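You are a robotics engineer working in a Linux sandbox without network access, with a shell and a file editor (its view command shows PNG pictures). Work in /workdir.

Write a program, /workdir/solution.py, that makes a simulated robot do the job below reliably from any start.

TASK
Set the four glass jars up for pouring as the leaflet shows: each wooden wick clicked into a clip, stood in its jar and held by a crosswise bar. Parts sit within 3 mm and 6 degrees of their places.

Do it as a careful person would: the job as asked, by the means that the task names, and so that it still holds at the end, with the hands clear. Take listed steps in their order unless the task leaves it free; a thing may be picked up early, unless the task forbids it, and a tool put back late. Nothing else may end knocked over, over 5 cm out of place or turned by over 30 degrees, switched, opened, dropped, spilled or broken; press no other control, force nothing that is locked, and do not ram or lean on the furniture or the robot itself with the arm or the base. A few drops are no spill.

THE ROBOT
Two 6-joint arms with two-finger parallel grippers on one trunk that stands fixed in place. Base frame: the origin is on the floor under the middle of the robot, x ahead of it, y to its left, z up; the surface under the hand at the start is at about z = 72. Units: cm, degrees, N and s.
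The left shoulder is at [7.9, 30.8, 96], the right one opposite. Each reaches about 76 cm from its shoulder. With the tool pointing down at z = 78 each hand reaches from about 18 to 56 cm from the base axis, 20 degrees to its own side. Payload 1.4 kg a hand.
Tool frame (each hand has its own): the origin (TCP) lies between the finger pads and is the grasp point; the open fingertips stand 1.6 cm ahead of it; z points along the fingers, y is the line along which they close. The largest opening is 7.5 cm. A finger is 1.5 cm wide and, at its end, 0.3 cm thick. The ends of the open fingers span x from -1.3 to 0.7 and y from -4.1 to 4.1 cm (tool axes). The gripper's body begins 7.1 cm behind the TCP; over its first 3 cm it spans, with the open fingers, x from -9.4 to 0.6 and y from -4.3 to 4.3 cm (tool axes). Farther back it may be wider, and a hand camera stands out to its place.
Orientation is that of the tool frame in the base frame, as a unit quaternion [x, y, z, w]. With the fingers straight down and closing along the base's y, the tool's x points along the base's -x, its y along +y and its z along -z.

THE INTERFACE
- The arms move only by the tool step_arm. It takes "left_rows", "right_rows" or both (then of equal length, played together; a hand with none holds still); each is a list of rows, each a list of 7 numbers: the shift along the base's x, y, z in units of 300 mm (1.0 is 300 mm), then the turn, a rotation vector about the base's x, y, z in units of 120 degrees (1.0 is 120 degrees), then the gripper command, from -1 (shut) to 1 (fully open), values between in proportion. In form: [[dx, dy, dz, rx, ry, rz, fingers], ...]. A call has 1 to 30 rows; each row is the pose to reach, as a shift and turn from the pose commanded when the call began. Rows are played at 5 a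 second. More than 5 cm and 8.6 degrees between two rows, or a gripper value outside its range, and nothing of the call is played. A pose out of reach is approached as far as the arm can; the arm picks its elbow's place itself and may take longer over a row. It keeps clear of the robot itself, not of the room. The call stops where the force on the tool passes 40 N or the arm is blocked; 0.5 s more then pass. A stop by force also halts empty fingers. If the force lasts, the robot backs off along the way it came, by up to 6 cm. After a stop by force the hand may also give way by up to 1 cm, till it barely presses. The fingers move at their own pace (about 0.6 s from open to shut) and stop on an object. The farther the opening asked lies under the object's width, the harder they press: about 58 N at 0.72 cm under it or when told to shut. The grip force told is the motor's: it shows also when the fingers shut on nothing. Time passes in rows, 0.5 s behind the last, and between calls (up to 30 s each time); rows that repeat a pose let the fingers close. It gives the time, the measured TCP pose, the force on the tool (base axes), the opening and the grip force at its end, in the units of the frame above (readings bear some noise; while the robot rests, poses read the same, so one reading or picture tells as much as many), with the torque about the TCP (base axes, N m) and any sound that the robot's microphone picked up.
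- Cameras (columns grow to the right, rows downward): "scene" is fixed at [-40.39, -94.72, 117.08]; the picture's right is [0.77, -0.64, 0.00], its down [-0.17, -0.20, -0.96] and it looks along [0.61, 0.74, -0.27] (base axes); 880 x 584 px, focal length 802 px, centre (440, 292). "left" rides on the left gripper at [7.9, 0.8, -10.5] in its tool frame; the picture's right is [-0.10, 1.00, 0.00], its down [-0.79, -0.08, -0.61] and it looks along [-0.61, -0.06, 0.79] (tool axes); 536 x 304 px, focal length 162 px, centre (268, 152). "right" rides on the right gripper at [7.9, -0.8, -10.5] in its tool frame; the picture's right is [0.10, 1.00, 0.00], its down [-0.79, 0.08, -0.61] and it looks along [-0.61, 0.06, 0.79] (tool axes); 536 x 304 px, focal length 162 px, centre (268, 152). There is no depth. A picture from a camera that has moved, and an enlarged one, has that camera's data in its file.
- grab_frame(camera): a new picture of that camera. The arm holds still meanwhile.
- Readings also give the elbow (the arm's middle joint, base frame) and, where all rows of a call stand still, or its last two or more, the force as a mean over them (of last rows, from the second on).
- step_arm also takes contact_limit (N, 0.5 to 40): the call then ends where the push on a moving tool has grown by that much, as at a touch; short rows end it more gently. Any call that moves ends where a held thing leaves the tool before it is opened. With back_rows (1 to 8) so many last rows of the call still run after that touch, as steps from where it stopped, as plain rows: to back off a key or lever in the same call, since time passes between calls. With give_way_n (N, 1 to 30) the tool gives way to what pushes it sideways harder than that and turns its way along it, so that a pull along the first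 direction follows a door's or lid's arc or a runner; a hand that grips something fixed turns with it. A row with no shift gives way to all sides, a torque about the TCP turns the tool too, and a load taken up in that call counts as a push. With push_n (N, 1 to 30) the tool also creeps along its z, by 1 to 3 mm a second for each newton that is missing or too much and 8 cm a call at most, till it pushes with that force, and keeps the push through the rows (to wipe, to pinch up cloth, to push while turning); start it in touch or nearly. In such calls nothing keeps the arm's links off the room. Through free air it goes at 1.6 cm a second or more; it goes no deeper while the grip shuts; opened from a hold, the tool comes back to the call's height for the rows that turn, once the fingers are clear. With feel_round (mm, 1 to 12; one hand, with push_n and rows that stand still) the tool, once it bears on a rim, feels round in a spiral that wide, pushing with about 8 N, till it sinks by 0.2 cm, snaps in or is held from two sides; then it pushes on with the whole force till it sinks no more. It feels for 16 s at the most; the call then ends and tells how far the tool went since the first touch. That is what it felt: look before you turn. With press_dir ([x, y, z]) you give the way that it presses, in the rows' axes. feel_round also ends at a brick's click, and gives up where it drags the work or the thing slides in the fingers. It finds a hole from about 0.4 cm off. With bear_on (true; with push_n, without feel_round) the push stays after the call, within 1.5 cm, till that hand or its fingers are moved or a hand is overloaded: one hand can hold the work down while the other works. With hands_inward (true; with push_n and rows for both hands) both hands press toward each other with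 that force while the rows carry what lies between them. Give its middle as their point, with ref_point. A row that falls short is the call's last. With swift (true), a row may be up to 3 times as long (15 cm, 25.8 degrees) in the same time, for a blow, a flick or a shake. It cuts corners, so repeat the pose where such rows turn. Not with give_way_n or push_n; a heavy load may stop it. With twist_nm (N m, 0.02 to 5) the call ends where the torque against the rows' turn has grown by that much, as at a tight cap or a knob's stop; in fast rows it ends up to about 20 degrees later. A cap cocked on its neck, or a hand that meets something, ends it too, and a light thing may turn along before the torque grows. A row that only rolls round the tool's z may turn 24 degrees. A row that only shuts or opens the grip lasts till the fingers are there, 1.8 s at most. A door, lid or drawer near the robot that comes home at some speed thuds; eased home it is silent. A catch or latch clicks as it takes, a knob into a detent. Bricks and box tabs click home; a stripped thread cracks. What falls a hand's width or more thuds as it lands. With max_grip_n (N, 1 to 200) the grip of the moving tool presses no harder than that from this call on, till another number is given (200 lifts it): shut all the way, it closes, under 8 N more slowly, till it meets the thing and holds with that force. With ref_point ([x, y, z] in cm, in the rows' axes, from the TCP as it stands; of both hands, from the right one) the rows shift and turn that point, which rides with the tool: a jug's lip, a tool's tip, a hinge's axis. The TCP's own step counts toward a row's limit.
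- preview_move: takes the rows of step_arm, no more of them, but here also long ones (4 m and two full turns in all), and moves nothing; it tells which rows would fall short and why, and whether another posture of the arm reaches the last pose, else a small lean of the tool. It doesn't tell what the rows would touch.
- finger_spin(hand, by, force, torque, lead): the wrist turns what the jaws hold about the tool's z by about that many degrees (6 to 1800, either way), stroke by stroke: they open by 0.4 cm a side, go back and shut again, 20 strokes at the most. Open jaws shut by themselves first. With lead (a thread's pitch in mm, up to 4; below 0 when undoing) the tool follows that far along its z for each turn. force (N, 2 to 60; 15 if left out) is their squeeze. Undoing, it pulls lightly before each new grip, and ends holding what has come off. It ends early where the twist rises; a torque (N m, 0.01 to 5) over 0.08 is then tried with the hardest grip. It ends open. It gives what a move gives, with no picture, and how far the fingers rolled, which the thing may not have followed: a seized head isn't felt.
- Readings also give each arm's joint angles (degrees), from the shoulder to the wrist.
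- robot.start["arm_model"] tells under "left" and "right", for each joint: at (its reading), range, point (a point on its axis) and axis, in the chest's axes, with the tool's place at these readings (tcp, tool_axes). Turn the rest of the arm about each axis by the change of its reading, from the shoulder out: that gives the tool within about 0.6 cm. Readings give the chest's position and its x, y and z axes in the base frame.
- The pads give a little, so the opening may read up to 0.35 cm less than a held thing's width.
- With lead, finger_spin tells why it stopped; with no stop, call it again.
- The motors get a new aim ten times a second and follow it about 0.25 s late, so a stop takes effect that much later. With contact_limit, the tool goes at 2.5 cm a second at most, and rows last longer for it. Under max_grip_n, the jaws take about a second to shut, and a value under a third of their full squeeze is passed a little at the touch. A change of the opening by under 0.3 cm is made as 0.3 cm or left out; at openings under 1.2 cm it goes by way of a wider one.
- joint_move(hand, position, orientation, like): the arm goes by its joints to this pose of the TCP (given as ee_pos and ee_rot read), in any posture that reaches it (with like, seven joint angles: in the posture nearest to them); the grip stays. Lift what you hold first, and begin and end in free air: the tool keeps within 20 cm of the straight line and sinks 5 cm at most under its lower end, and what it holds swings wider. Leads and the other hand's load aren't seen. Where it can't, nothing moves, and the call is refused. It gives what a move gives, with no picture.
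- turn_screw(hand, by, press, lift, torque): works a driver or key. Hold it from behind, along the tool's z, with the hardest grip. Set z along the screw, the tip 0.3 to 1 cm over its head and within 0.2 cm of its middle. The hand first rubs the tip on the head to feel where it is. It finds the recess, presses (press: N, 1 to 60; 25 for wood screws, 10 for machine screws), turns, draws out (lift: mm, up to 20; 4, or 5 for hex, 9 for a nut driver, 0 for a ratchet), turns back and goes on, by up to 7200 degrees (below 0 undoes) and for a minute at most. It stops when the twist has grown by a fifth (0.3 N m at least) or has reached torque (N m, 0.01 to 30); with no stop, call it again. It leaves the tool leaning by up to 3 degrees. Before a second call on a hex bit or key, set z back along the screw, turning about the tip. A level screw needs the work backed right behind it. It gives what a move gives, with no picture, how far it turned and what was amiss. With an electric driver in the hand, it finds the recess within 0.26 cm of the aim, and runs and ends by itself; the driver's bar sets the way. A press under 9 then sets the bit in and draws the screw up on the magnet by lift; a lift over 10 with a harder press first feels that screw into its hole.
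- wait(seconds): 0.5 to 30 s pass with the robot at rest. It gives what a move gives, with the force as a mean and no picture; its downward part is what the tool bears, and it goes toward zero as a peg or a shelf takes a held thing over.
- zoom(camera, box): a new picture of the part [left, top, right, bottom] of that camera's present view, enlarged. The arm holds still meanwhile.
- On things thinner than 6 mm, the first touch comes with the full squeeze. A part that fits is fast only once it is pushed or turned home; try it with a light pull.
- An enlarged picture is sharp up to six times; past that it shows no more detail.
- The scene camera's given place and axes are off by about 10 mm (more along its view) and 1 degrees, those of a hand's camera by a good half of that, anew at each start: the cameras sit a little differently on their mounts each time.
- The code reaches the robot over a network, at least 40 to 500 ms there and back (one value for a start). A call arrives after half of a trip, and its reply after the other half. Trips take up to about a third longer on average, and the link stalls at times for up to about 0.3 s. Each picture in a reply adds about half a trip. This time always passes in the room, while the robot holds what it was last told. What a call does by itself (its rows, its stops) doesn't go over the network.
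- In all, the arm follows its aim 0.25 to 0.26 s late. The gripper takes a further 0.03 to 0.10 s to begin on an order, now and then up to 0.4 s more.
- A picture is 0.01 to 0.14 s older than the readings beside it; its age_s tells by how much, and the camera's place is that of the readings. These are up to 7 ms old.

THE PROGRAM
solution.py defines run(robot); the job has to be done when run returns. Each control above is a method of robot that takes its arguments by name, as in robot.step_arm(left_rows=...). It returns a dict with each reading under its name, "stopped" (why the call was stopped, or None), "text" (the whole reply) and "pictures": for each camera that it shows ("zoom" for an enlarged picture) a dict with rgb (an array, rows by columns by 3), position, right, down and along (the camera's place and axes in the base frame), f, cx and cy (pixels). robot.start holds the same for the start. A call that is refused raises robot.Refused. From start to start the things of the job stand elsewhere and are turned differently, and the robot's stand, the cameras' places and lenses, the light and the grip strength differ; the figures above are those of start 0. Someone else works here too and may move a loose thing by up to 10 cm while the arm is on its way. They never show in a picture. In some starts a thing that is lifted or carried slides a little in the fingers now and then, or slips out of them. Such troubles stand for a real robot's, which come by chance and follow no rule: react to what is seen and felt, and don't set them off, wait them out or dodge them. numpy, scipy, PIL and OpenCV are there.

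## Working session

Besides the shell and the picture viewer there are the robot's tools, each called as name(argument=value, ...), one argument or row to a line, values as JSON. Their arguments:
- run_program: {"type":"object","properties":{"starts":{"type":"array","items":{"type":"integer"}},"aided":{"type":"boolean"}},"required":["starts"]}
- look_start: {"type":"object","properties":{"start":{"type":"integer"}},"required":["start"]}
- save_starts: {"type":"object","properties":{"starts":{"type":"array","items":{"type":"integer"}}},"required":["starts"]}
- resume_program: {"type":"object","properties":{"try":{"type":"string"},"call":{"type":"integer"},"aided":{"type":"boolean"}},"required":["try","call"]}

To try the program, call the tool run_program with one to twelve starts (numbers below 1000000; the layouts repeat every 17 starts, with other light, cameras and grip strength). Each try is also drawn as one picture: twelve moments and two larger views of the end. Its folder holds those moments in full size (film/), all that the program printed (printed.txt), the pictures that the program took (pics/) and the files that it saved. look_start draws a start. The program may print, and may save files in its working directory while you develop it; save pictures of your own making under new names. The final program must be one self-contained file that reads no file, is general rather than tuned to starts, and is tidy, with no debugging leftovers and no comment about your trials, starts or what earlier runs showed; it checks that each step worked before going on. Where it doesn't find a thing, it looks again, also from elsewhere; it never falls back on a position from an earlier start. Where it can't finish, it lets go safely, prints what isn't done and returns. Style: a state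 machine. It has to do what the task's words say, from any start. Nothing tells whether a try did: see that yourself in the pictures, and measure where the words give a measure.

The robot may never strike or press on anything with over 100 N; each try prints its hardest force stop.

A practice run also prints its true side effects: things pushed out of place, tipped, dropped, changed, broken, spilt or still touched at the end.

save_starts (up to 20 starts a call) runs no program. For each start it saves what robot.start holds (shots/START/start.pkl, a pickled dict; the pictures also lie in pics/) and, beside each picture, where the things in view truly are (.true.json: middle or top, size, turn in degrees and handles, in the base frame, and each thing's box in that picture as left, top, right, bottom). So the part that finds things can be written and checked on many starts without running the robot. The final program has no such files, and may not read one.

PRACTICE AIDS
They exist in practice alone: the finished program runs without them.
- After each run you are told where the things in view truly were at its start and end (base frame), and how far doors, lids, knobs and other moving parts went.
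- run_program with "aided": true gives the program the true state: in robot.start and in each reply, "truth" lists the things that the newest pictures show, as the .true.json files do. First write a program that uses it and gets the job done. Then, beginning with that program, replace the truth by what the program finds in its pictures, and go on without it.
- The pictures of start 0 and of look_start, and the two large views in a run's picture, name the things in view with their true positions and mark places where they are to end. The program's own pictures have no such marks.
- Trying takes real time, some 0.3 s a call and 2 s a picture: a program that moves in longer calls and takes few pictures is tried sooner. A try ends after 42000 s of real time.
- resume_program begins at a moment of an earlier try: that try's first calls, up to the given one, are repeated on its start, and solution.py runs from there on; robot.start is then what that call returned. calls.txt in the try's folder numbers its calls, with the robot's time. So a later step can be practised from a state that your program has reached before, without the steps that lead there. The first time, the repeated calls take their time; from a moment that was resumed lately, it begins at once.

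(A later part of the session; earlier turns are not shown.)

run_program(
  starts=[151,152,153,154,155,156,157,158,159,160,161,162],
)

```text
start 151: the program ran to its end; ended at 1438 s after 948 calls; force stops 0; side effects: none; picture: runs/047_start151/film.png
truly, at the start (base frame, cm): pouring jig middle [51.6, 19.2, 73.4], turned -92.0 degrees; glass jar middle [46.9, 53.6, 75.8], turned -90.0 degrees; wick clip middle [49.2, -5.2, 73.4], turned -14.0 degrees; centring bar middle [40.7, -6.7, 73.2], turned 5.0 degrees; glass jar middle [46.9, 44.4, 75.8], turned -90.0 degrees; wick clip middle [55.5, -11.0, 73.4], turned 49.0 degrees; centring bar middle [44.7, -11.8, 73.6], turned 0.0 degrees; glass jar middle [56.1, 44.4, 75.8], turned -90.0 degrees; wick clip middle [51.0, -17.3, 73.4], turned -167.0 degrees; centring bar middle [44.7, -17.2, 73.6], turned 0.0 degrees; glass jar middle [56.1, 53.6, 75.8], turned -90.0 degrees; wick clip middle [47.3, -29.5, 72.6], turned 118.0 degrees; centring bar middle [40.0, -26.0, 73.2], turned -83.0 degrees; wooden wick middle [59.0, -6.3, 77.5], turned 0.0 degrees; wooden wick middle [59.0, -11.9, 77.5], turned 0.0 degrees; wooden wick middle [59.0, -17.1, 77.5], turned 0.0 degrees
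truly, at the end (base frame, cm): pouring jig middle [51.6, 19.2, 73.4], turned -92.0 degrees; glass jar middle [51.8, 23.3, 76.4], turned -92.0 degrees; wick clip middle [52.0, 31.5, 74.1], turned -3.0 degrees; centring bar middle [51.4, 15.0, 79.9], turned -2.0 degrees; glass jar middle [51.1, 6.9, 76.4], turned -112.0 degrees; wick clip middle [51.7, 23.2, 74.1], turned -2.0 degrees; centring bar middle [52.1, 31.5, 79.9], turned -2.0 degrees; glass jar middle [51.4, 15.1, 76.4], turned -113.0 degrees; wick clip middle [51.4, 15.1, 74.1], turned 179.0 degrees; centring bar middle [51.7, 23.3, 79.9], turned 178.0 degrees; glass jar middle [52.1, 31.5, 76.4], turned -112.0 degrees; wick clip middle [51.1, 6.9, 74.2], turned 177.0 degrees; centring bar middle [51.1, 6.7, 79.9], turned 178.0 degrees; wooden wick middle [51.1, 6.8, 78.4], turned -2.0 degrees; wooden wick middle [51.4, 15.1, 78.4], turned -1.0 degrees; wooden wick middle [52.0, 31.5, 78.4], turned -3.0 degrees
the clipped wick does not sit right
a bar is not where it was
all four jars are set up

start 152: the program ran to its end; ended at 1101 s after 684 calls; force stops 0; side effects: none; picture: runs/047_start152/film.png
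truly, at the start (base frame, cm): pouring jig middle [49.3, 21.3, 73.4], turned -100.0 degrees; glass jar middle [46.9, 58.6, 75.8], turned -90.0 degrees; wick clip middle [50.3, -1.7, 73.4], turned -41.0 degrees; centring bar middle [43.5, -0.8, 73.6], turned 1.0 degrees; glass jar middle [46.9, 49.4, 75.8], turned -90.0 degrees; wick clip middle [53.0, -6.8, 73.4], turned 0.0 degrees; centring bar middle [44.7, -6.8, 73.6], turned 0.0 degrees; glass jar middle [56.1, 49.4, 75.8], turned -90.0 degrees; wick clip middle [53.0, -12.2, 73.4], turned 0.0 degrees; centring bar middle [44.7, -12.2, 73.6], turned 0.0 degrees; glass jar middle [56.1, 58.6, 75.8], turned -90.0 degrees; wick clip middle [48.1, -17.6, 73.4], turned -58.0 degrees; centring bar middle [42.5, -22.4, 73.2], turned 104.0 degrees; wooden wick middle [59.0, -1.3, 77.5], turned 0.0 degrees; wooden wick middle [59.0, -6.9, 77.5], turned 0.0 degrees; wooden wick middle [59.0, -12.1, 77.5], turned 0.0 degrees
truly, at the end (base frame, cm): pouring jig middle [49.3, 21.3, 73.4], turned -100.0 degrees; glass jar middle [50.1, 25.3, 76.4], turned -180.0 degrees; wick clip middle [47.1, 9.2, 74.2], turned -10.0 degrees; centring bar middle [51.4, 33.5, 79.9], turned -13.0 degrees; glass jar middle [47.2, 9.1, 76.4], turned -120.0 degrees; wick clip middle [51.5, 33.5, 74.1], turned -10.0 degrees; centring bar middle [50.0, 25.4, 79.9], turned -10.0 degrees; glass jar middle [48.6, 17.2, 76.4], turned -100.0 degrees; wick clip middle [50.1, 25.4, 74.1], turned -10.0 degrees; centring bar middle [48.6, 17.2, 79.9], turned -10.0 degrees; glass jar middle [51.4, 33.5, 76.4], turned -120.0 degrees; wick clip middle [48.7, 17.2, 74.1], turned -10.0 degrees; centring bar middle [47.1, 9.0, 79.9], turned 170.0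 degrees; wooden wick middle [47.1, 9.1, 78.4], turned -10.0 degrees; wooden wick middle [48.7, 17.2, 78.4], turned -10.0 degrees; wooden wick middle [50.1, 25.4, 78.4], turned -10.0 degrees
all four jars are set up

start 153: the program ran to its end; ended at 802 s after 703 calls; force stops 0; side effects: none; picture: runs/047_start153/film.png
truly, at the start (base frame, cm): pouring jig middle [44.3, 13.1, 73.4], turned -95.0 degrees; glass jar middle [36.9, 48.6, 75.8], turned -90.0 degrees; wick clip middle [43.0, -11.4, 73.4], turned 0.0 degrees; centring bar middle [27.7, -6.7, 72.8], turned 89.0 degrees; glass jar middle [36.9, 39.4, 75.8], turned -90.0 degrees; wick clip middle [43.0, -16.8, 73.4], turned 0.0 degrees; centring bar middle [34.7, -16.8, 73.6], turned 0.0 degrees; glass jar middle [46.1, 39.4, 75.8], turned -90.0 degrees; wick clip middle [43.0, -22.2, 73.4], turned 0.0 degrees; centring bar middle [34.7, -22.2, 73.6], turned 0.0 degrees; glass jar middle [46.1, 48.6, 75.8], turned -90.0 degrees; wick clip middle [43.0, -27.6, 73.4], turned 0.0 degrees; centring bar middle [35.4, -29.8, 73.6], turned 36.0 degrees; wooden wick middle [49.0, -11.3, 77.5], turned 0.0 degrees; wooden wick middle [49.0, -16.9, 77.5], turned 0.0 degrees; wooden wick middle [49.0, -22.1, 77.5], turned 0.0 degrees
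truly, at the end (base frame, cm): pouring jig middle [44.3, 13.1, 73.4], turned -95.0 degrees; glass jar middle [45.3, 25.4, 76.4], turned -175.0 degrees; wick clip middle [45.4, 25.3, 74.2], turned -5.0 degrees; centring bar middle [45.2, 25.4, 79.9], turned 175.0 degrees; glass jar middle [43.9, 9.0, 76.4], turned 144.0 degrees; wick clip middle [44.6, 17.2, 74.1], turned -5.0 degrees; centring bar middle [44.6, 17.1, 79.9], turned -4.0 degrees; glass jar middle [43.2, 0.8, 76.4], turned -135.0 degrees; wick clip middle [44.0, 9.0, 74.2], turned -6.0 degrees; centring bar middle [44.0, 9.2, 79.9], turned -6.0 degrees; glass jar middle [44.6, 17.2, 76.4], turned -95.0 degrees; wick clip middle [43.2, 1.0, 74.1], turned -5.0 degrees; centring bar middle [43.2, 0.9, 79.9], turned -4.0 degrees; wooden wick middle [45.4, 25.3, 78.4], turned -5.0 degrees; wooden wick middle [44.6, 17.2, 78.4], turned -5.0 degrees; wooden wick middle [44.0, 9.1, 78.4], turned -6.0 degrees
all four jars are set up

start 154: the program ran to its end; ended at 933 s after 708 calls; force stops 0; side effects: none; picture: runs/047_start154/film.png
truly, at the start (base frame, cm): pouring jig middle [48.8, 9.6, 73.4], turned -88.0 degrees; glass jar middle [46.9, 43.6, 75.8], turned -90.0 degrees; wick clip middle [52.6, -15.4, 73.4], turned -56.0 degrees; centring bar middle [40.7, -14.3, 73.2], turned 105.0 degrees; glass jar middle [46.9, 34.4, 75.8], turned -90.0 degrees; wick clip middle [48.6, -22.3, 73.4], turned -8.0 degrees; centring bar middle [39.6, -21.8, 73.2], turned -13.0 degrees; glass jar middle [54.6, 35.1, 75.8], turned -157.0 degrees; wick clip middle [53.9, -26.1, 73.4], turned -73.0 degrees; centring bar middle [44.7, -27.2, 73.6], turned 0.0 degrees; glass jar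 middle [56.1, 43.6, 75.8], turned -90.0 degrees; wick clip middle [58.7, -37.3, 72.6], turned -147.0 degrees; centring bar middle [42.3, -37.4, 73.1], turned 177.0 degrees; wooden wick middle [59.0, -16.3, 77.5], turned 0.0 degrees; wooden wick middle [59.0, -21.9, 77.5], turned 0.0 degrees; wooden wick middle [59.0, -27.1, 77.5], turned 0.0 degrees
truly, at the end (base frame, cm): pouring jig middle [48.8, 9.6, 73.4], turned -88.0 degrees; glass jar middle [48.6, 13.7, 76.4], turned -148.0 degrees; wick clip middle [48.7, 13.7, 74.1], turned 1.0 degrees; centring bar middle [48.4, 21.9, 79.9], turned -178.0 degrees; glass jar middle [49.2, -2.6, 76.4], turned -88.0 degrees; wick clip middle [48.5, 21.9, 74.1], turned 1.0 degrees; centring bar middle [48.5, 13.7, 79.9], turned -178.0 degrees; glass jar middle [48.9, 5.5, 76.4], turned 144.0 degrees; wick clip middle [49.0, 5.6, 74.1], turned 0.0 degrees; centring bar middle [48.9, 5.6, 79.9], turned 0.0 degrees; glass jar middle [48.4, 21.9, 76.4], turned -168.0 degrees; centring bar middle [49.2, -2.7, 79.9], turned -177.0 degrees; wooden wick middle [48.5, 21.9, 78.4], turned 1.0 degrees; wooden wick middle [48.7, 13.7, 78.4], turned 1.0 degrees; wooden wick middle [49.0, 5.6, 78.4], turned 0.0 degrees; wooden wick middle [49.3, -2.6, 78.4], turned 2.0 degrees
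all four jars are set up

start 155: the program ran to its end; ended at 1036 s after 723 calls; force stops 0; side effects: none; picture: runs/047_start155/film.png
truly, at the start (base frame, cm): pouring jig middle [44.2, 8.1, 73.4], turned 99.0 degrees; glass jar middle [41.9, 43.6, 75.8], turned -90.0 degrees; wick clip middle [47.1, -15.6, 73.4], turned -1.0 degrees; centring bar middle [38.8, -15.4, 73.6], turned -1.0 degrees; glass jar middle [41.9, 34.4, 75.8], turned -90.0 degrees; wick clip middle [47.0, -21.0, 73.4], turned -1.0 degrees; centring bar middle [38.7, -20.8, 73.6], turned -1.0 degrees; glass jar middle [49.4, 35.4, 75.8], turned 14.0 degrees; wick clip middle [46.9, -26.4, 73.4], turned -1.0 degrees; centring bar middle [38.6, -26.2, 73.6], turned -1.0 degrees; glass jar middle [51.1, 43.6, 75.8], turned -90.0 degrees; wick clip middle [51.8, -39.3, 72.6], turned 40.0 degrees; centring bar middle [38.5, -31.6, 73.6], turned -1.0 degrees; wooden wick middle [53.1, -15.6, 77.5], turned -1.0 degrees; wooden wick middle [53.0, -21.2, 77.5], turned -1.0 degrees; wooden wick middle [52.9, -26.4, 77.5], turned -1.0 degrees
truly, at the end (base frame, cm): pouring jig middle [44.2, 8.1, 73.4], turned 99.0 degrees; glass jar middle [43.5, 12.1, 76.4], turned -121.0 degrees; wick clip middle [42.3, 20.1, 74.1], turned 9.0 degrees; centring bar middle [44.8, 4.1, 79.9], turned 8.0 degrees; glass jar middle [44.9, 4.1, 76.4], turned -100.0 degrees; wick clip middle [43.6, 12.2, 74.1], turned 9.0 degrees; centring bar middle [42.2, 20.1, 79.9], turned -171.0 degrees; glass jar middle [46.1, -4.0, 76.4], turned -54.0 degrees; wick clip middle [44.8, 4.1, 74.1], turned 9.0 degrees; centring bar middle [43.5, 12.3, 79.9], turned -172.0 degrees; glass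 jar middle [42.2, 20.1, 76.4], turned -120.0 degrees; wick clip middle [46.1, -4.0, 74.1], turned 9.0 degrees; centring bar middle [46.1, -4.0, 79.9], turned 9.0 degrees; wooden wick middle [42.3, 20.1, 78.4], turned 9.0 degrees; wooden wick middle [43.6, 12.2, 78.4], turned 9.0 degrees; wooden wick middle [44.8, 4.1, 78.4], turned 9.0 degrees
all four jars are set up

start 156: the program ran to its end; ended at 1117 s after 772 calls; force stops 0; side effects: none; picture: runs/047_start156/film.png
truly, at the start (base frame, cm): pouring jig middle [36.9, 12.2, 73.4], turned -91.0 degrees; glass jar middle [31.9, 48.6, 75.8], turned -90.0 degrees; wick clip middle [40.1, -12.9, 73.4], turned -111.0 degrees; centring bar middle [29.7, -11.4, 73.6], turned 0.0 degrees; glass jar middle [31.9, 39.4, 75.8], turned -90.0 degrees; wick clip middle [38.0, -16.8, 73.4], turned 0.0 degrees; centring bar middle [29.7, -16.8, 73.6], turned 0.0 degrees; glass jar middle [40.9, 40.6, 75.8], turned -78.0 degrees; wick clip middle [39.8, -24.5, 73.4], turned 72.0 degrees; centring bar middle [29.7, -22.2, 73.6], turned 0.0 degrees; glass jar middle [41.1, 48.6, 75.8], turned -90.0 degrees; wick clip middle [36.1, -32.6, 72.6], turned 124.0 degrees; centring bar middle [26.8, -29.2, 73.2], turned -15.0 degrees; wooden wick middle [44.0, -11.3, 77.5], turned 0.0 degrees; wooden wick middle [44.0, -16.9, 77.5], turned 0.0 degrees; wooden wick middle [44.0, -22.1, 77.5], turned 0.0 degrees
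truly, at the end (base frame, cm): pouring jig middle [36.9, 12.2, 73.4], turned -91.0 degrees; glass jar middle [37.0, 16.3, 76.4], turned 128.0 degrees; wick clip middle [37.2, 24.5, 74.1], turned 179.0 degrees; centring bar middle [37.1, 24.4, 79.9], turned -2.0 degrees; glass jar middle [37.2, 24.4, 76.4], turned -113.0 degrees; wick clip middle [37.0, 16.3, 74.1], turned -1.0 degrees; centring bar middle [37.0, 16.3, 79.9], turned 178.0 degrees; glass jar middle [36.5, -0.1, 76.4], turned -179.0 degrees; wick clip middle [36.8, 8.1, 74.1], turned -1.0 degrees; centring bar middle [36.7, 8.1, 79.9], turned 179.0 degrees; glass jar middle [36.8, 8.1, 76.4], turned -172.0 degrees; wick clip middle [36.6, -0.1, 74.1], turned 176.0 degrees; centring bar middle [36.5, -0.1, 79.9], turned 179.0 degrees; wooden wick middle [37.2, 24.5, 78.4], turned -1.0 degrees; wooden wick middle [37.0, 16.3, 78.4], turned -1.0 degrees; wooden wick middle [36.8, 8.1, 78.4], turned -1.0 degrees
all four jars are set up

start 157: the program ran to its end; ended at 1175 s after 813 calls; force stops 0; side effects: none; picture: runs/047_start157/film.png
truly, at the start (base frame, cm): pouring jig middle [45.7, 9.0, 73.4], turned -96.0 degrees; glass jar middle [43.1, 42.9, 75.8], turned 100.0 degrees; wick clip middle [48.8, -14.5, 73.4], turned 108.0 degrees; centring bar middle [34.4, -13.7, 73.2], turned -16.0 degrees; glass jar middle [41.9, 34.4, 75.8], turned -90.0 degrees; wick clip middle [46.7, -20.9, 73.4], turned -3.0 degrees; centring bar middle [38.5, -20.4, 73.6], turned -3.0 degrees; glass jar middle [51.1, 34.4, 75.8], turned -90.0 degrees; wick clip middle [46.4, -26.3, 73.4], turned -3.0 degrees; centring bar middle [38.1, -25.8, 73.6], turned -3.0 degrees;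 glass jar middle [51.1, 43.6, 75.8], turned -90.0 degrees; wick clip middle [46.9, -32.7, 73.4], turned 31.0 degrees; centring bar middle [40.4, -34.7, 73.2], turned 138.0 degrees; wooden wick middle [53.1, -15.7, 77.5], turned -3.0 degrees; wooden wick middle [52.7, -21.3, 77.5], turned -3.0 degrees; wooden wick middle [52.4, -26.5, 77.5], turned -3.0 degrees
truly, at the end (base frame, cm): pouring jig middle [45.7, 9.0, 73.4], turned -96.0 degrees; glass jar middle [46.2, 13.1, 76.4], turned 114.0 degrees; wick clip middle [45.3, 5.0, 74.1], turned -7.0 degrees; centring bar middle [47.0, 21.3, 79.9], turned -6.0 degrees; glass jar middle [45.3, 5.0, 76.4], turned -116.0 degrees; wick clip middle [47.1, 21.2, 74.1], turned -7.0 degrees; centring bar middle [46.2, 13.1, 79.9], turned 174.0 degrees; glass jar middle [44.4, -3.2, 76.4], turned -136.0 degrees; wick clip middle [46.2, 13.1, 74.1], turned 174.0 degrees; centring bar middle [44.3, -3.2, 79.9], turned -7.0 degrees; glass jar middle [47.0, 21.3, 76.4], turned -137.0 degrees; wick clip middle [44.5, -3.2, 74.1], turned -7.0 degrees; centring bar middle [45.3, 5.0, 79.9], turned 174.0 degrees; wooden wick middle [47.1, 21.2, 78.4], turned -7.0 degrees; wooden wick middle [46.2, 13.1, 78.4], turned 173.0 degrees; wooden wick middle [45.3, 5.0, 78.4], turned -7.0 degrees
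the clipped wick does not sit right
the left hand does not come to its place
all four jars are set up

start 158: the program ran to its end; ended at 835 s after 718 calls; force stops 0; side effects: none; picture: runs/047_start158/film.png
truly, at the start (base frame, cm): pouring jig middle [48.7, 27.9, 73.4], turned -90.0 degrees; glass jar middle [41.9, 63.6, 75.8], turned -90.0 degrees; wick clip middle [46.2, 5.0, 73.4], turned 153.0 degrees; centring bar middle [39.7, 3.6, 73.6], turned 0.0 degrees; glass jar middle [43.0, 55.1, 75.8], turned 52.0 degrees; wick clip middle [50.3, -0.8, 73.4], turned 110.0 degrees; centring bar middle [39.7, -1.8, 73.6], turned 0.0 degrees; glass jar middle [51.1, 54.4, 75.8], turned -90.0 degrees; wick clip middle [47.4, -8.6, 73.4], turned 136.0 degrees; centring bar middle [39.7, -7.2, 73.6], turned 0.0 degrees; glass jar middle [51.1, 63.6, 75.8], turned -90.0 degrees; wick clip middle [50.7, -17.9, 72.6], turned -78.0 degrees; centring bar middle [35.3, -15.1, 73.2], turned 179.0 degrees; wooden wick middle [54.0, 3.7, 77.5], turned 0.0 degrees; wooden wick middle [54.0, -1.9, 77.5], turned 0.0 degrees; wooden wick middle [54.0, -7.1, 77.5], turned 0.0 degrees
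truly, at the end (base frame, cm): pouring jig middle [48.7, 27.9, 73.4], turned -90.0 degrees; glass jar middle [48.6, 32.0, 76.4], turned -90.0 degrees; wick clip middle [48.6, 40.2, 74.1], turned 180.0 degrees; centring bar middle [48.5, 40.3, 79.9], turned 0.0 degrees; glass jar middle [48.7, 23.7, 76.4], turned -5.0 degrees; wick clip middle [48.7, 32.0, 74.1], turned -179.0 degrees; centring bar middle [48.6, 32.0, 79.9], turned 0.0 degrees; glass jar middle [48.8, 15.6, 76.4], turned -130.0 degrees; wick clip middle [48.7, 23.8, 74.1], turned -179.0 degrees; centring bar middle [48.6, 23.8, 79.9], turned 1.0 degrees; glass jar middle [48.6, 40.2, 76.4], turned -130.0 degrees; wick clip middle [48.8, 15.6, 74.1], turned -179.0 degrees; centring bar middle [48.8, 15.5, 79.9], turned -180.0 degrees; wooden wick middle [48.6, 40.2, 78.4], turned 0.0 degrees; wooden wick middle [48.7, 32.0, 78.4], turned 1.0 degrees; wooden wick middle [48.7, 23.8, 78.4], turned 1.0 degrees
all four jars are set up

start 159: the program ran to its end; ended at 817 s after 685 calls; force stops 0; side effects: none; picture: runs/047_start159/film.png
truly, at the start (base frame, cm): pouring jig middle [43.5, 24.9, 73.4], turned -61.0 degrees; glass jar middle [41.9, 58.6, 75.8], turned -90.0 degrees; wick clip middle [46.4, 0.6, 73.4], turned 160.0 degrees; centring bar middle [39.7, -1.4, 73.6], turned 0.0 degrees; glass jar middle [41.9, 49.4, 75.8], turned -90.0 degrees; wick clip middle [46.4, -8.4, 73.4], turned -135.0 degrees; centring bar middle [39.7, -6.8, 73.6], turned 0.0 degrees; glass jar middle [51.1, 49.4, 75.8], turned -90.0 degrees; wick clip middle [48.0, -12.2, 73.4], turned 0.0 degrees; centring bar middle [39.7, -12.2, 73.6], turned 0.0 degrees; glass jar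 middle [51.1, 58.6, 75.8], turned -90.0 degrees; wick clip middle [44.1, -24.3, 72.6], turned 71.0 degrees; centring bar middle [36.4, -19.6, 73.2], turned -22.0 degrees; wooden wick middle [54.0, -1.3, 77.5], turned 0.0 degrees; wooden wick middle [54.0, -6.9, 77.5], turned 0.0 degrees; wooden wick middle [54.0, -12.1, 77.5], turned 0.0 degrees
truly, at the end (base frame, cm): pouring jig middle [43.5, 24.9, 73.4], turned -61.0 degrees; glass jar middle [41.4, 28.5, 76.4], turned -121.0 degrees; wick clip middle [37.6, 35.7, 74.1], turned -151.0 degrees; centring bar middle [37.5, 35.6, 79.9], turned 29.0 degrees; glass jar middle [45.5, 21.3, 76.4], turned -121.0 degrees; wick clip middle [41.5, 28.5, 74.1], turned 29.0 degrees; centring bar middle [41.4, 28.3, 79.9], turned 29.0 degrees; glass jar middle [49.4, 14.2, 76.4], turned -101.0 degrees; wick clip middle [45.5, 21.4, 74.1], turned -151.0 degrees; centring bar middle [45.4, 21.3, 79.9], turned 29.0 degrees; glass jar middle [37.5, 35.6, 76.4], turned 179.0 degrees; wick clip middle [49.5, 14.2, 74.1], turned -151.0 degrees; centring bar middle [49.4, 14.1, 79.9], turned 28.0 degrees; wooden wick middle [37.6, 35.7, 78.4], turned 29.0 degrees; wooden wick middle [41.5, 28.5, 78.4], turned -151.0 degrees; wooden wick middle [45.5, 21.4, 78.4], turned -151.0 degrees
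all four jars are set up

start 160: the program ran to its end; ended at 884 s after 744 calls; force stops 0; side effects: none; picture: runs/047_start160/film.png
truly, at the start (base frame, cm): pouring jig middle [49.4, 11.2, 73.4], turned -90.0 degrees; glass jar middle [41.9, 48.6, 75.8], turned -90.0 degrees; wick clip middle [48.0, -11.4, 73.4], turned 0.0 degrees; centring bar middle [39.1, -9.4, 73.2], turned -86.0 degrees; glass jar middle [43.3, 41.1, 75.8], turned 106.0 degrees; wick clip middle [48.0, -16.8, 73.4], turned 0.0 degrees; centring bar middle [39.7, -16.8, 73.6], turned 0.0 degrees; glass jar middle [51.1, 39.4, 75.8], turned -90.0 degrees; wick clip middle [48.0, -22.2, 73.4], turned 0.0 degrees; centring bar middle [36.8, -24.0, 73.2], turned -5.0 degrees; glass jar middle [51.1, 48.6, 75.8], turned -90.0 degrees; wick clip middle [49.7, -32.3, 72.6], turned -81.0 degrees; centring bar middle [34.9, -31.3, 73.2], turned -145.0 degrees; wooden wick middle [54.0, -11.3, 77.5], turned 0.0 degrees; wooden wick middle [54.0, -16.9, 77.5], turned 0.0 degrees; wooden wick middle [54.0, -22.1, 77.5], turned 0.0 degrees
truly, at the end (base frame, cm): pouring jig middle [49.4, 11.1, 73.4], turned -90.0 degrees; glass jar middle [49.3, 23.5, 76.4], turned -130.0 degrees; wick clip middle [49.4, 23.4, 74.1], turned 179.0 degrees; centring bar middle [49.3, 23.4, 79.9], turned 0.0 degrees; glass jar middle [49.3, 7.1, 76.4], turned 46.0 degrees; wick clip middle [49.3, 15.3, 74.1], turned 179.0 degrees; centring bar middle [49.4, 15.2, 79.9], turned -1.0 degrees; glass jar middle [49.3, -1.2, 76.4], turned -130.0 degrees; wick clip middle [49.2, 7.1, 74.1], turned 0.0 degrees; centring bar middle [49.3, 7.1, 79.9], turned 2.0 degrees; glass jar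 middle [49.4, 15.3, 76.4], turned -130.0 degrees; wick clip middle [49.4, -1.1, 74.1], turned 0.0 degrees; centring bar middle [49.4, -1.2, 79.9], turned -180.0 degrees; wooden wick middle [49.4, 23.4, 78.4], turned 179.0 degrees; wooden wick middle [49.3, 15.3, 78.4], turned 179.0 degrees; wooden wick middle [49.2, 7.1, 78.4], turned 0.0 degrees
the jar does not sit right
a bar is not where it was
all four jars are set up

start 161: the program ran to its end; ended at 963 s after 811 calls; force stops 0; side effects: none; picture: runs/047_start161/film.png
truly, at the start (base frame, cm): pouring jig middle [46.3, 14.7, 73.4], turned -82.0 degrees; glass jar middle [41.6, 48.5, 75.8], turned -88.0 degrees; wick clip middle [48.0, -9.4, 73.4], turned 17.0 degrees; centring bar middle [34.2, -11.3, 73.2], turned 21.0 degrees; glass jar middle [41.9, 39.3, 75.8], turned -88.0 degrees; wick clip middle [46.0, -15.4, 73.4], turned -89.0 degrees; centring bar middle [39.7, -16.8, 73.6], turned 0.0 degrees; glass jar middle [51.1, 39.6, 75.8], turned -88.0 degrees; wick clip middle [48.0, -22.2, 73.4], turned 0.0 degrees; centring bar middle [39.7, -22.2, 73.6], turned 0.0 degrees; glass jar middle [49.2, 47.4, 75.8], turned 75.0 degrees; wick clip middle [38.2, -34.6, 72.6], turned -44.0 degrees; centring bar middle [39.7, -27.6, 73.6], turned 0.0 degrees; wooden wick middle [54.0, -11.3, 77.5], turned 0.0 degrees; wooden wick middle [54.0, -16.9, 77.5], turned 0.0 degrees; wooden wick middle [54.0, -22.1, 77.5], turned 0.0 degrees
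truly, at the end (base frame, cm): pouring jig middle [46.3, 14.7, 73.4], turned -82.0 degrees; glass jar middle [44.8, 26.8, 76.4], turned -80.0 degrees; wick clip middle [44.7, 26.9, 74.1], turned 7.0 degrees; centring bar middle [44.7, 26.8, 79.9], turned 7.0 degrees; glass jar middle [47.8, 2.5, 76.4], turned 179.0 degrees; wick clip middle [46.8, 10.6, 74.1], turned -173.0 degrees; centring bar middle [45.7, 18.7, 79.9], turned 5.0 degrees; glass jar middle [46.8, 10.6, 76.4], turned 159.0 degrees; wick clip middle [45.7, 18.7, 74.1], turned 7.0 degrees; centring bar middle [46.7, 10.7, 79.9], turned 8.0 degrees; glass jar middle [45.7, 18.7, 76.4], turned 22.0 degrees; wick clip middle [47.9, 2.5, 74.1], turned 7.0 degrees; centring bar middle [47.8, 2.5, 79.9], turned 7.0 degrees; wooden wick middle [44.7, 26.9, 78.4], turned 7.0 degrees; wooden wick middle [45.7, 18.7, 78.4], turned 7.0 degrees; wooden wick middle [46.8, 10.6, 78.4], turned 8.0 degrees
all four jars are set up

start 162: the program ran to its end; ended at 1010 s after 653 calls; force stops 0; side effects: none; picture: runs/047_start162/film.png
truly, at the start (base frame, cm): pouring jig middle [39.9, 16.9, 73.4], turned -98.0 degrees; glass jar middle [36.9, 53.6, 75.8], turned -90.0 degrees; wick clip middle [43.0, -6.4, 73.4], turned 0.0 degrees; centring bar middle [34.7, -6.4, 73.6], turned 0.0 degrees; glass jar middle [36.9, 44.4, 75.8], turned -90.0 degrees; wick clip middle [44.2, -12.9, 73.4], turned -48.0 degrees; centring bar middle [31.0, -12.5, 73.2], turned 4.0 degrees; glass jar middle [46.1, 44.4, 75.8], turned -90.0 degrees; wick clip middle [43.0, -17.2, 73.4], turned 0.0 degrees; centring bar middle [34.7, -17.2, 73.6], turned 0.0 degrees; glass jar middle [46.1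, 53.6, 75.8], turned -90.0 degrees; wick clip middle [36.6, -28.6, 72.6], turned -12.0 degrees; centring bar middle [28.1, -26.4, 72.8], turned -84.0 degrees; wooden wick middle [49.0, -6.3, 77.5], turned 0.0 degrees; wooden wick middle [49.0, -11.9, 77.5], turned 0.0 degrees; wooden wick middle [49.0, -17.1, 77.5], turned 0.0 degrees
truly, at the end (base frame, cm): pouring jig middle [39.9, 16.9, 73.4], turned -98.0 degrees; glass jar middle [40.5, 20.9, 76.4], turned -139.0 degrees; wick clip middle [40.6, 20.9, 74.1], turned -10.0 degrees; centring bar middle [41.7, 29.0, 79.9], turned -9.0 degrees; glass jar middle [39.3, 12.8, 76.4], turned -139.0 degrees; wick clip middle [41.7, 29.1, 74.1], turned -8.0 degrees; centring bar middle [40.5, 21.0, 79.9], turned -8.0 degrees; glass jar middle [38.2, 4.8, 76.4], turned -119.0 degrees; wick clip middle [39.3, 12.7, 74.2], turned -8.0 degrees; centring bar middle [39.3, 12.8, 79.9], turned -8.0 degrees; glass jar middle [41.7, 29.1, 76.4], turned -178.0 degrees; wick clip middle [38.2, 4.8, 74.2], turned -8.0 degrees; centring bar middle [38.1, 4.7, 79.9], turned -8.0 degrees; wooden wick middle [41.7, 29.1, 78.4], turned -8.0 degrees; wooden wick middle [40.6, 20.9, 78.4], turned -10.0 degrees; wooden wick middle [39.3, 12.7, 78.4], turned -8.0 degrees
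all four jars are set up
```

View /workdir/runs/047_start160/film.png

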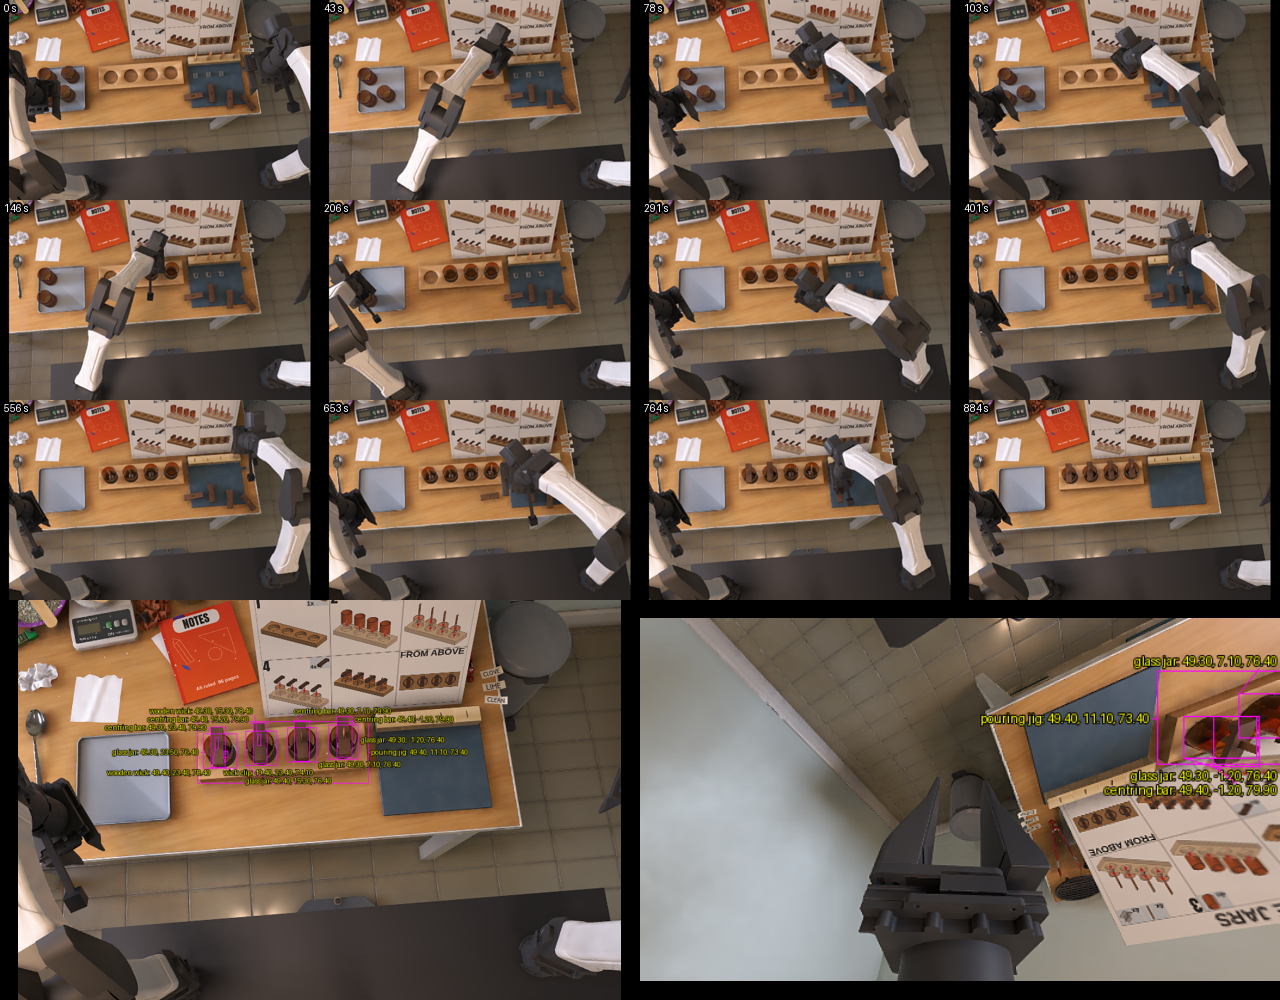

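View /workdir/runs/047_start151/film.png

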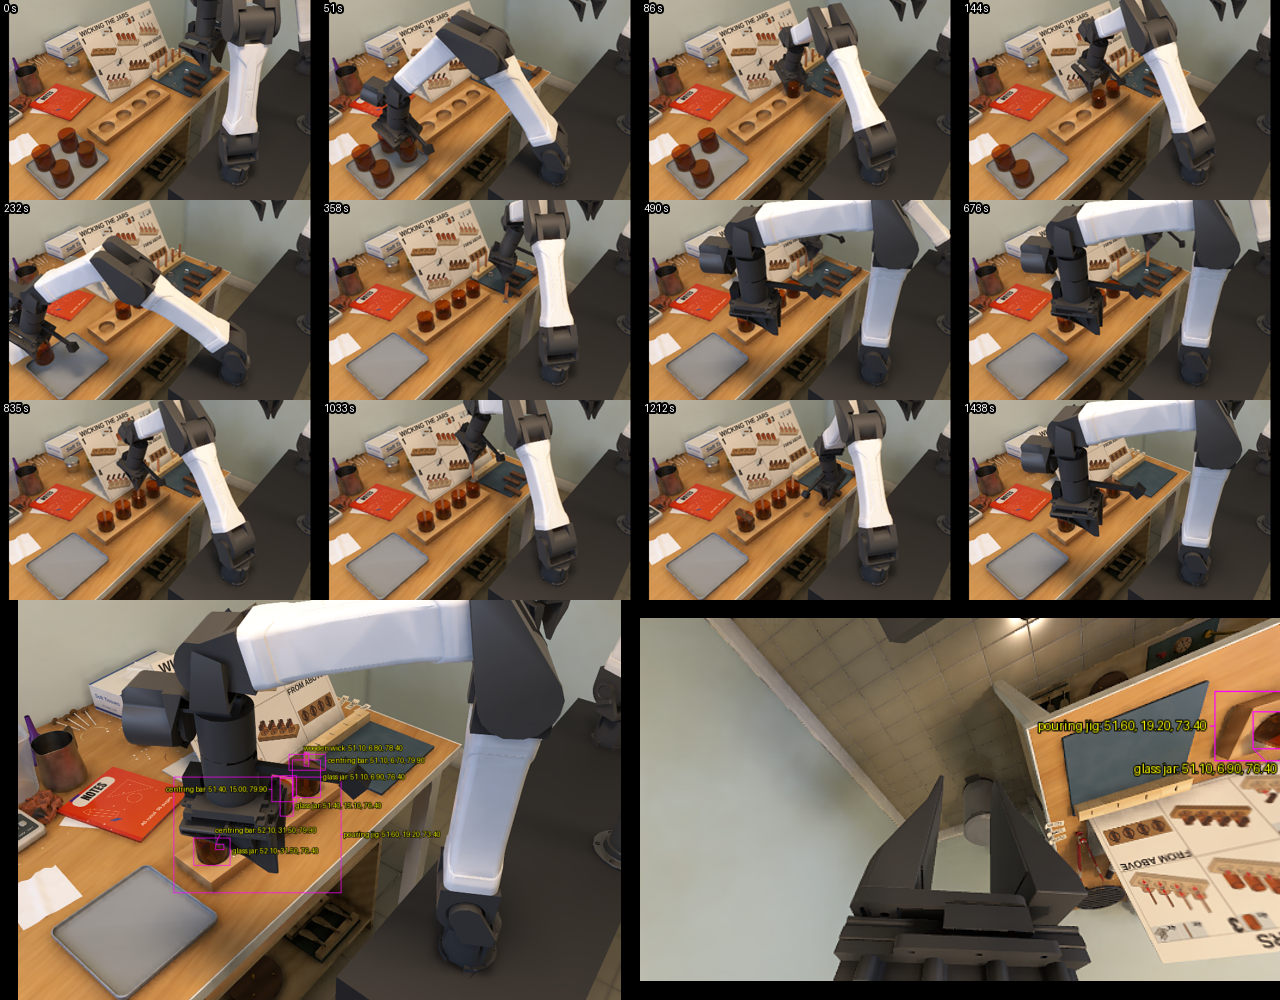

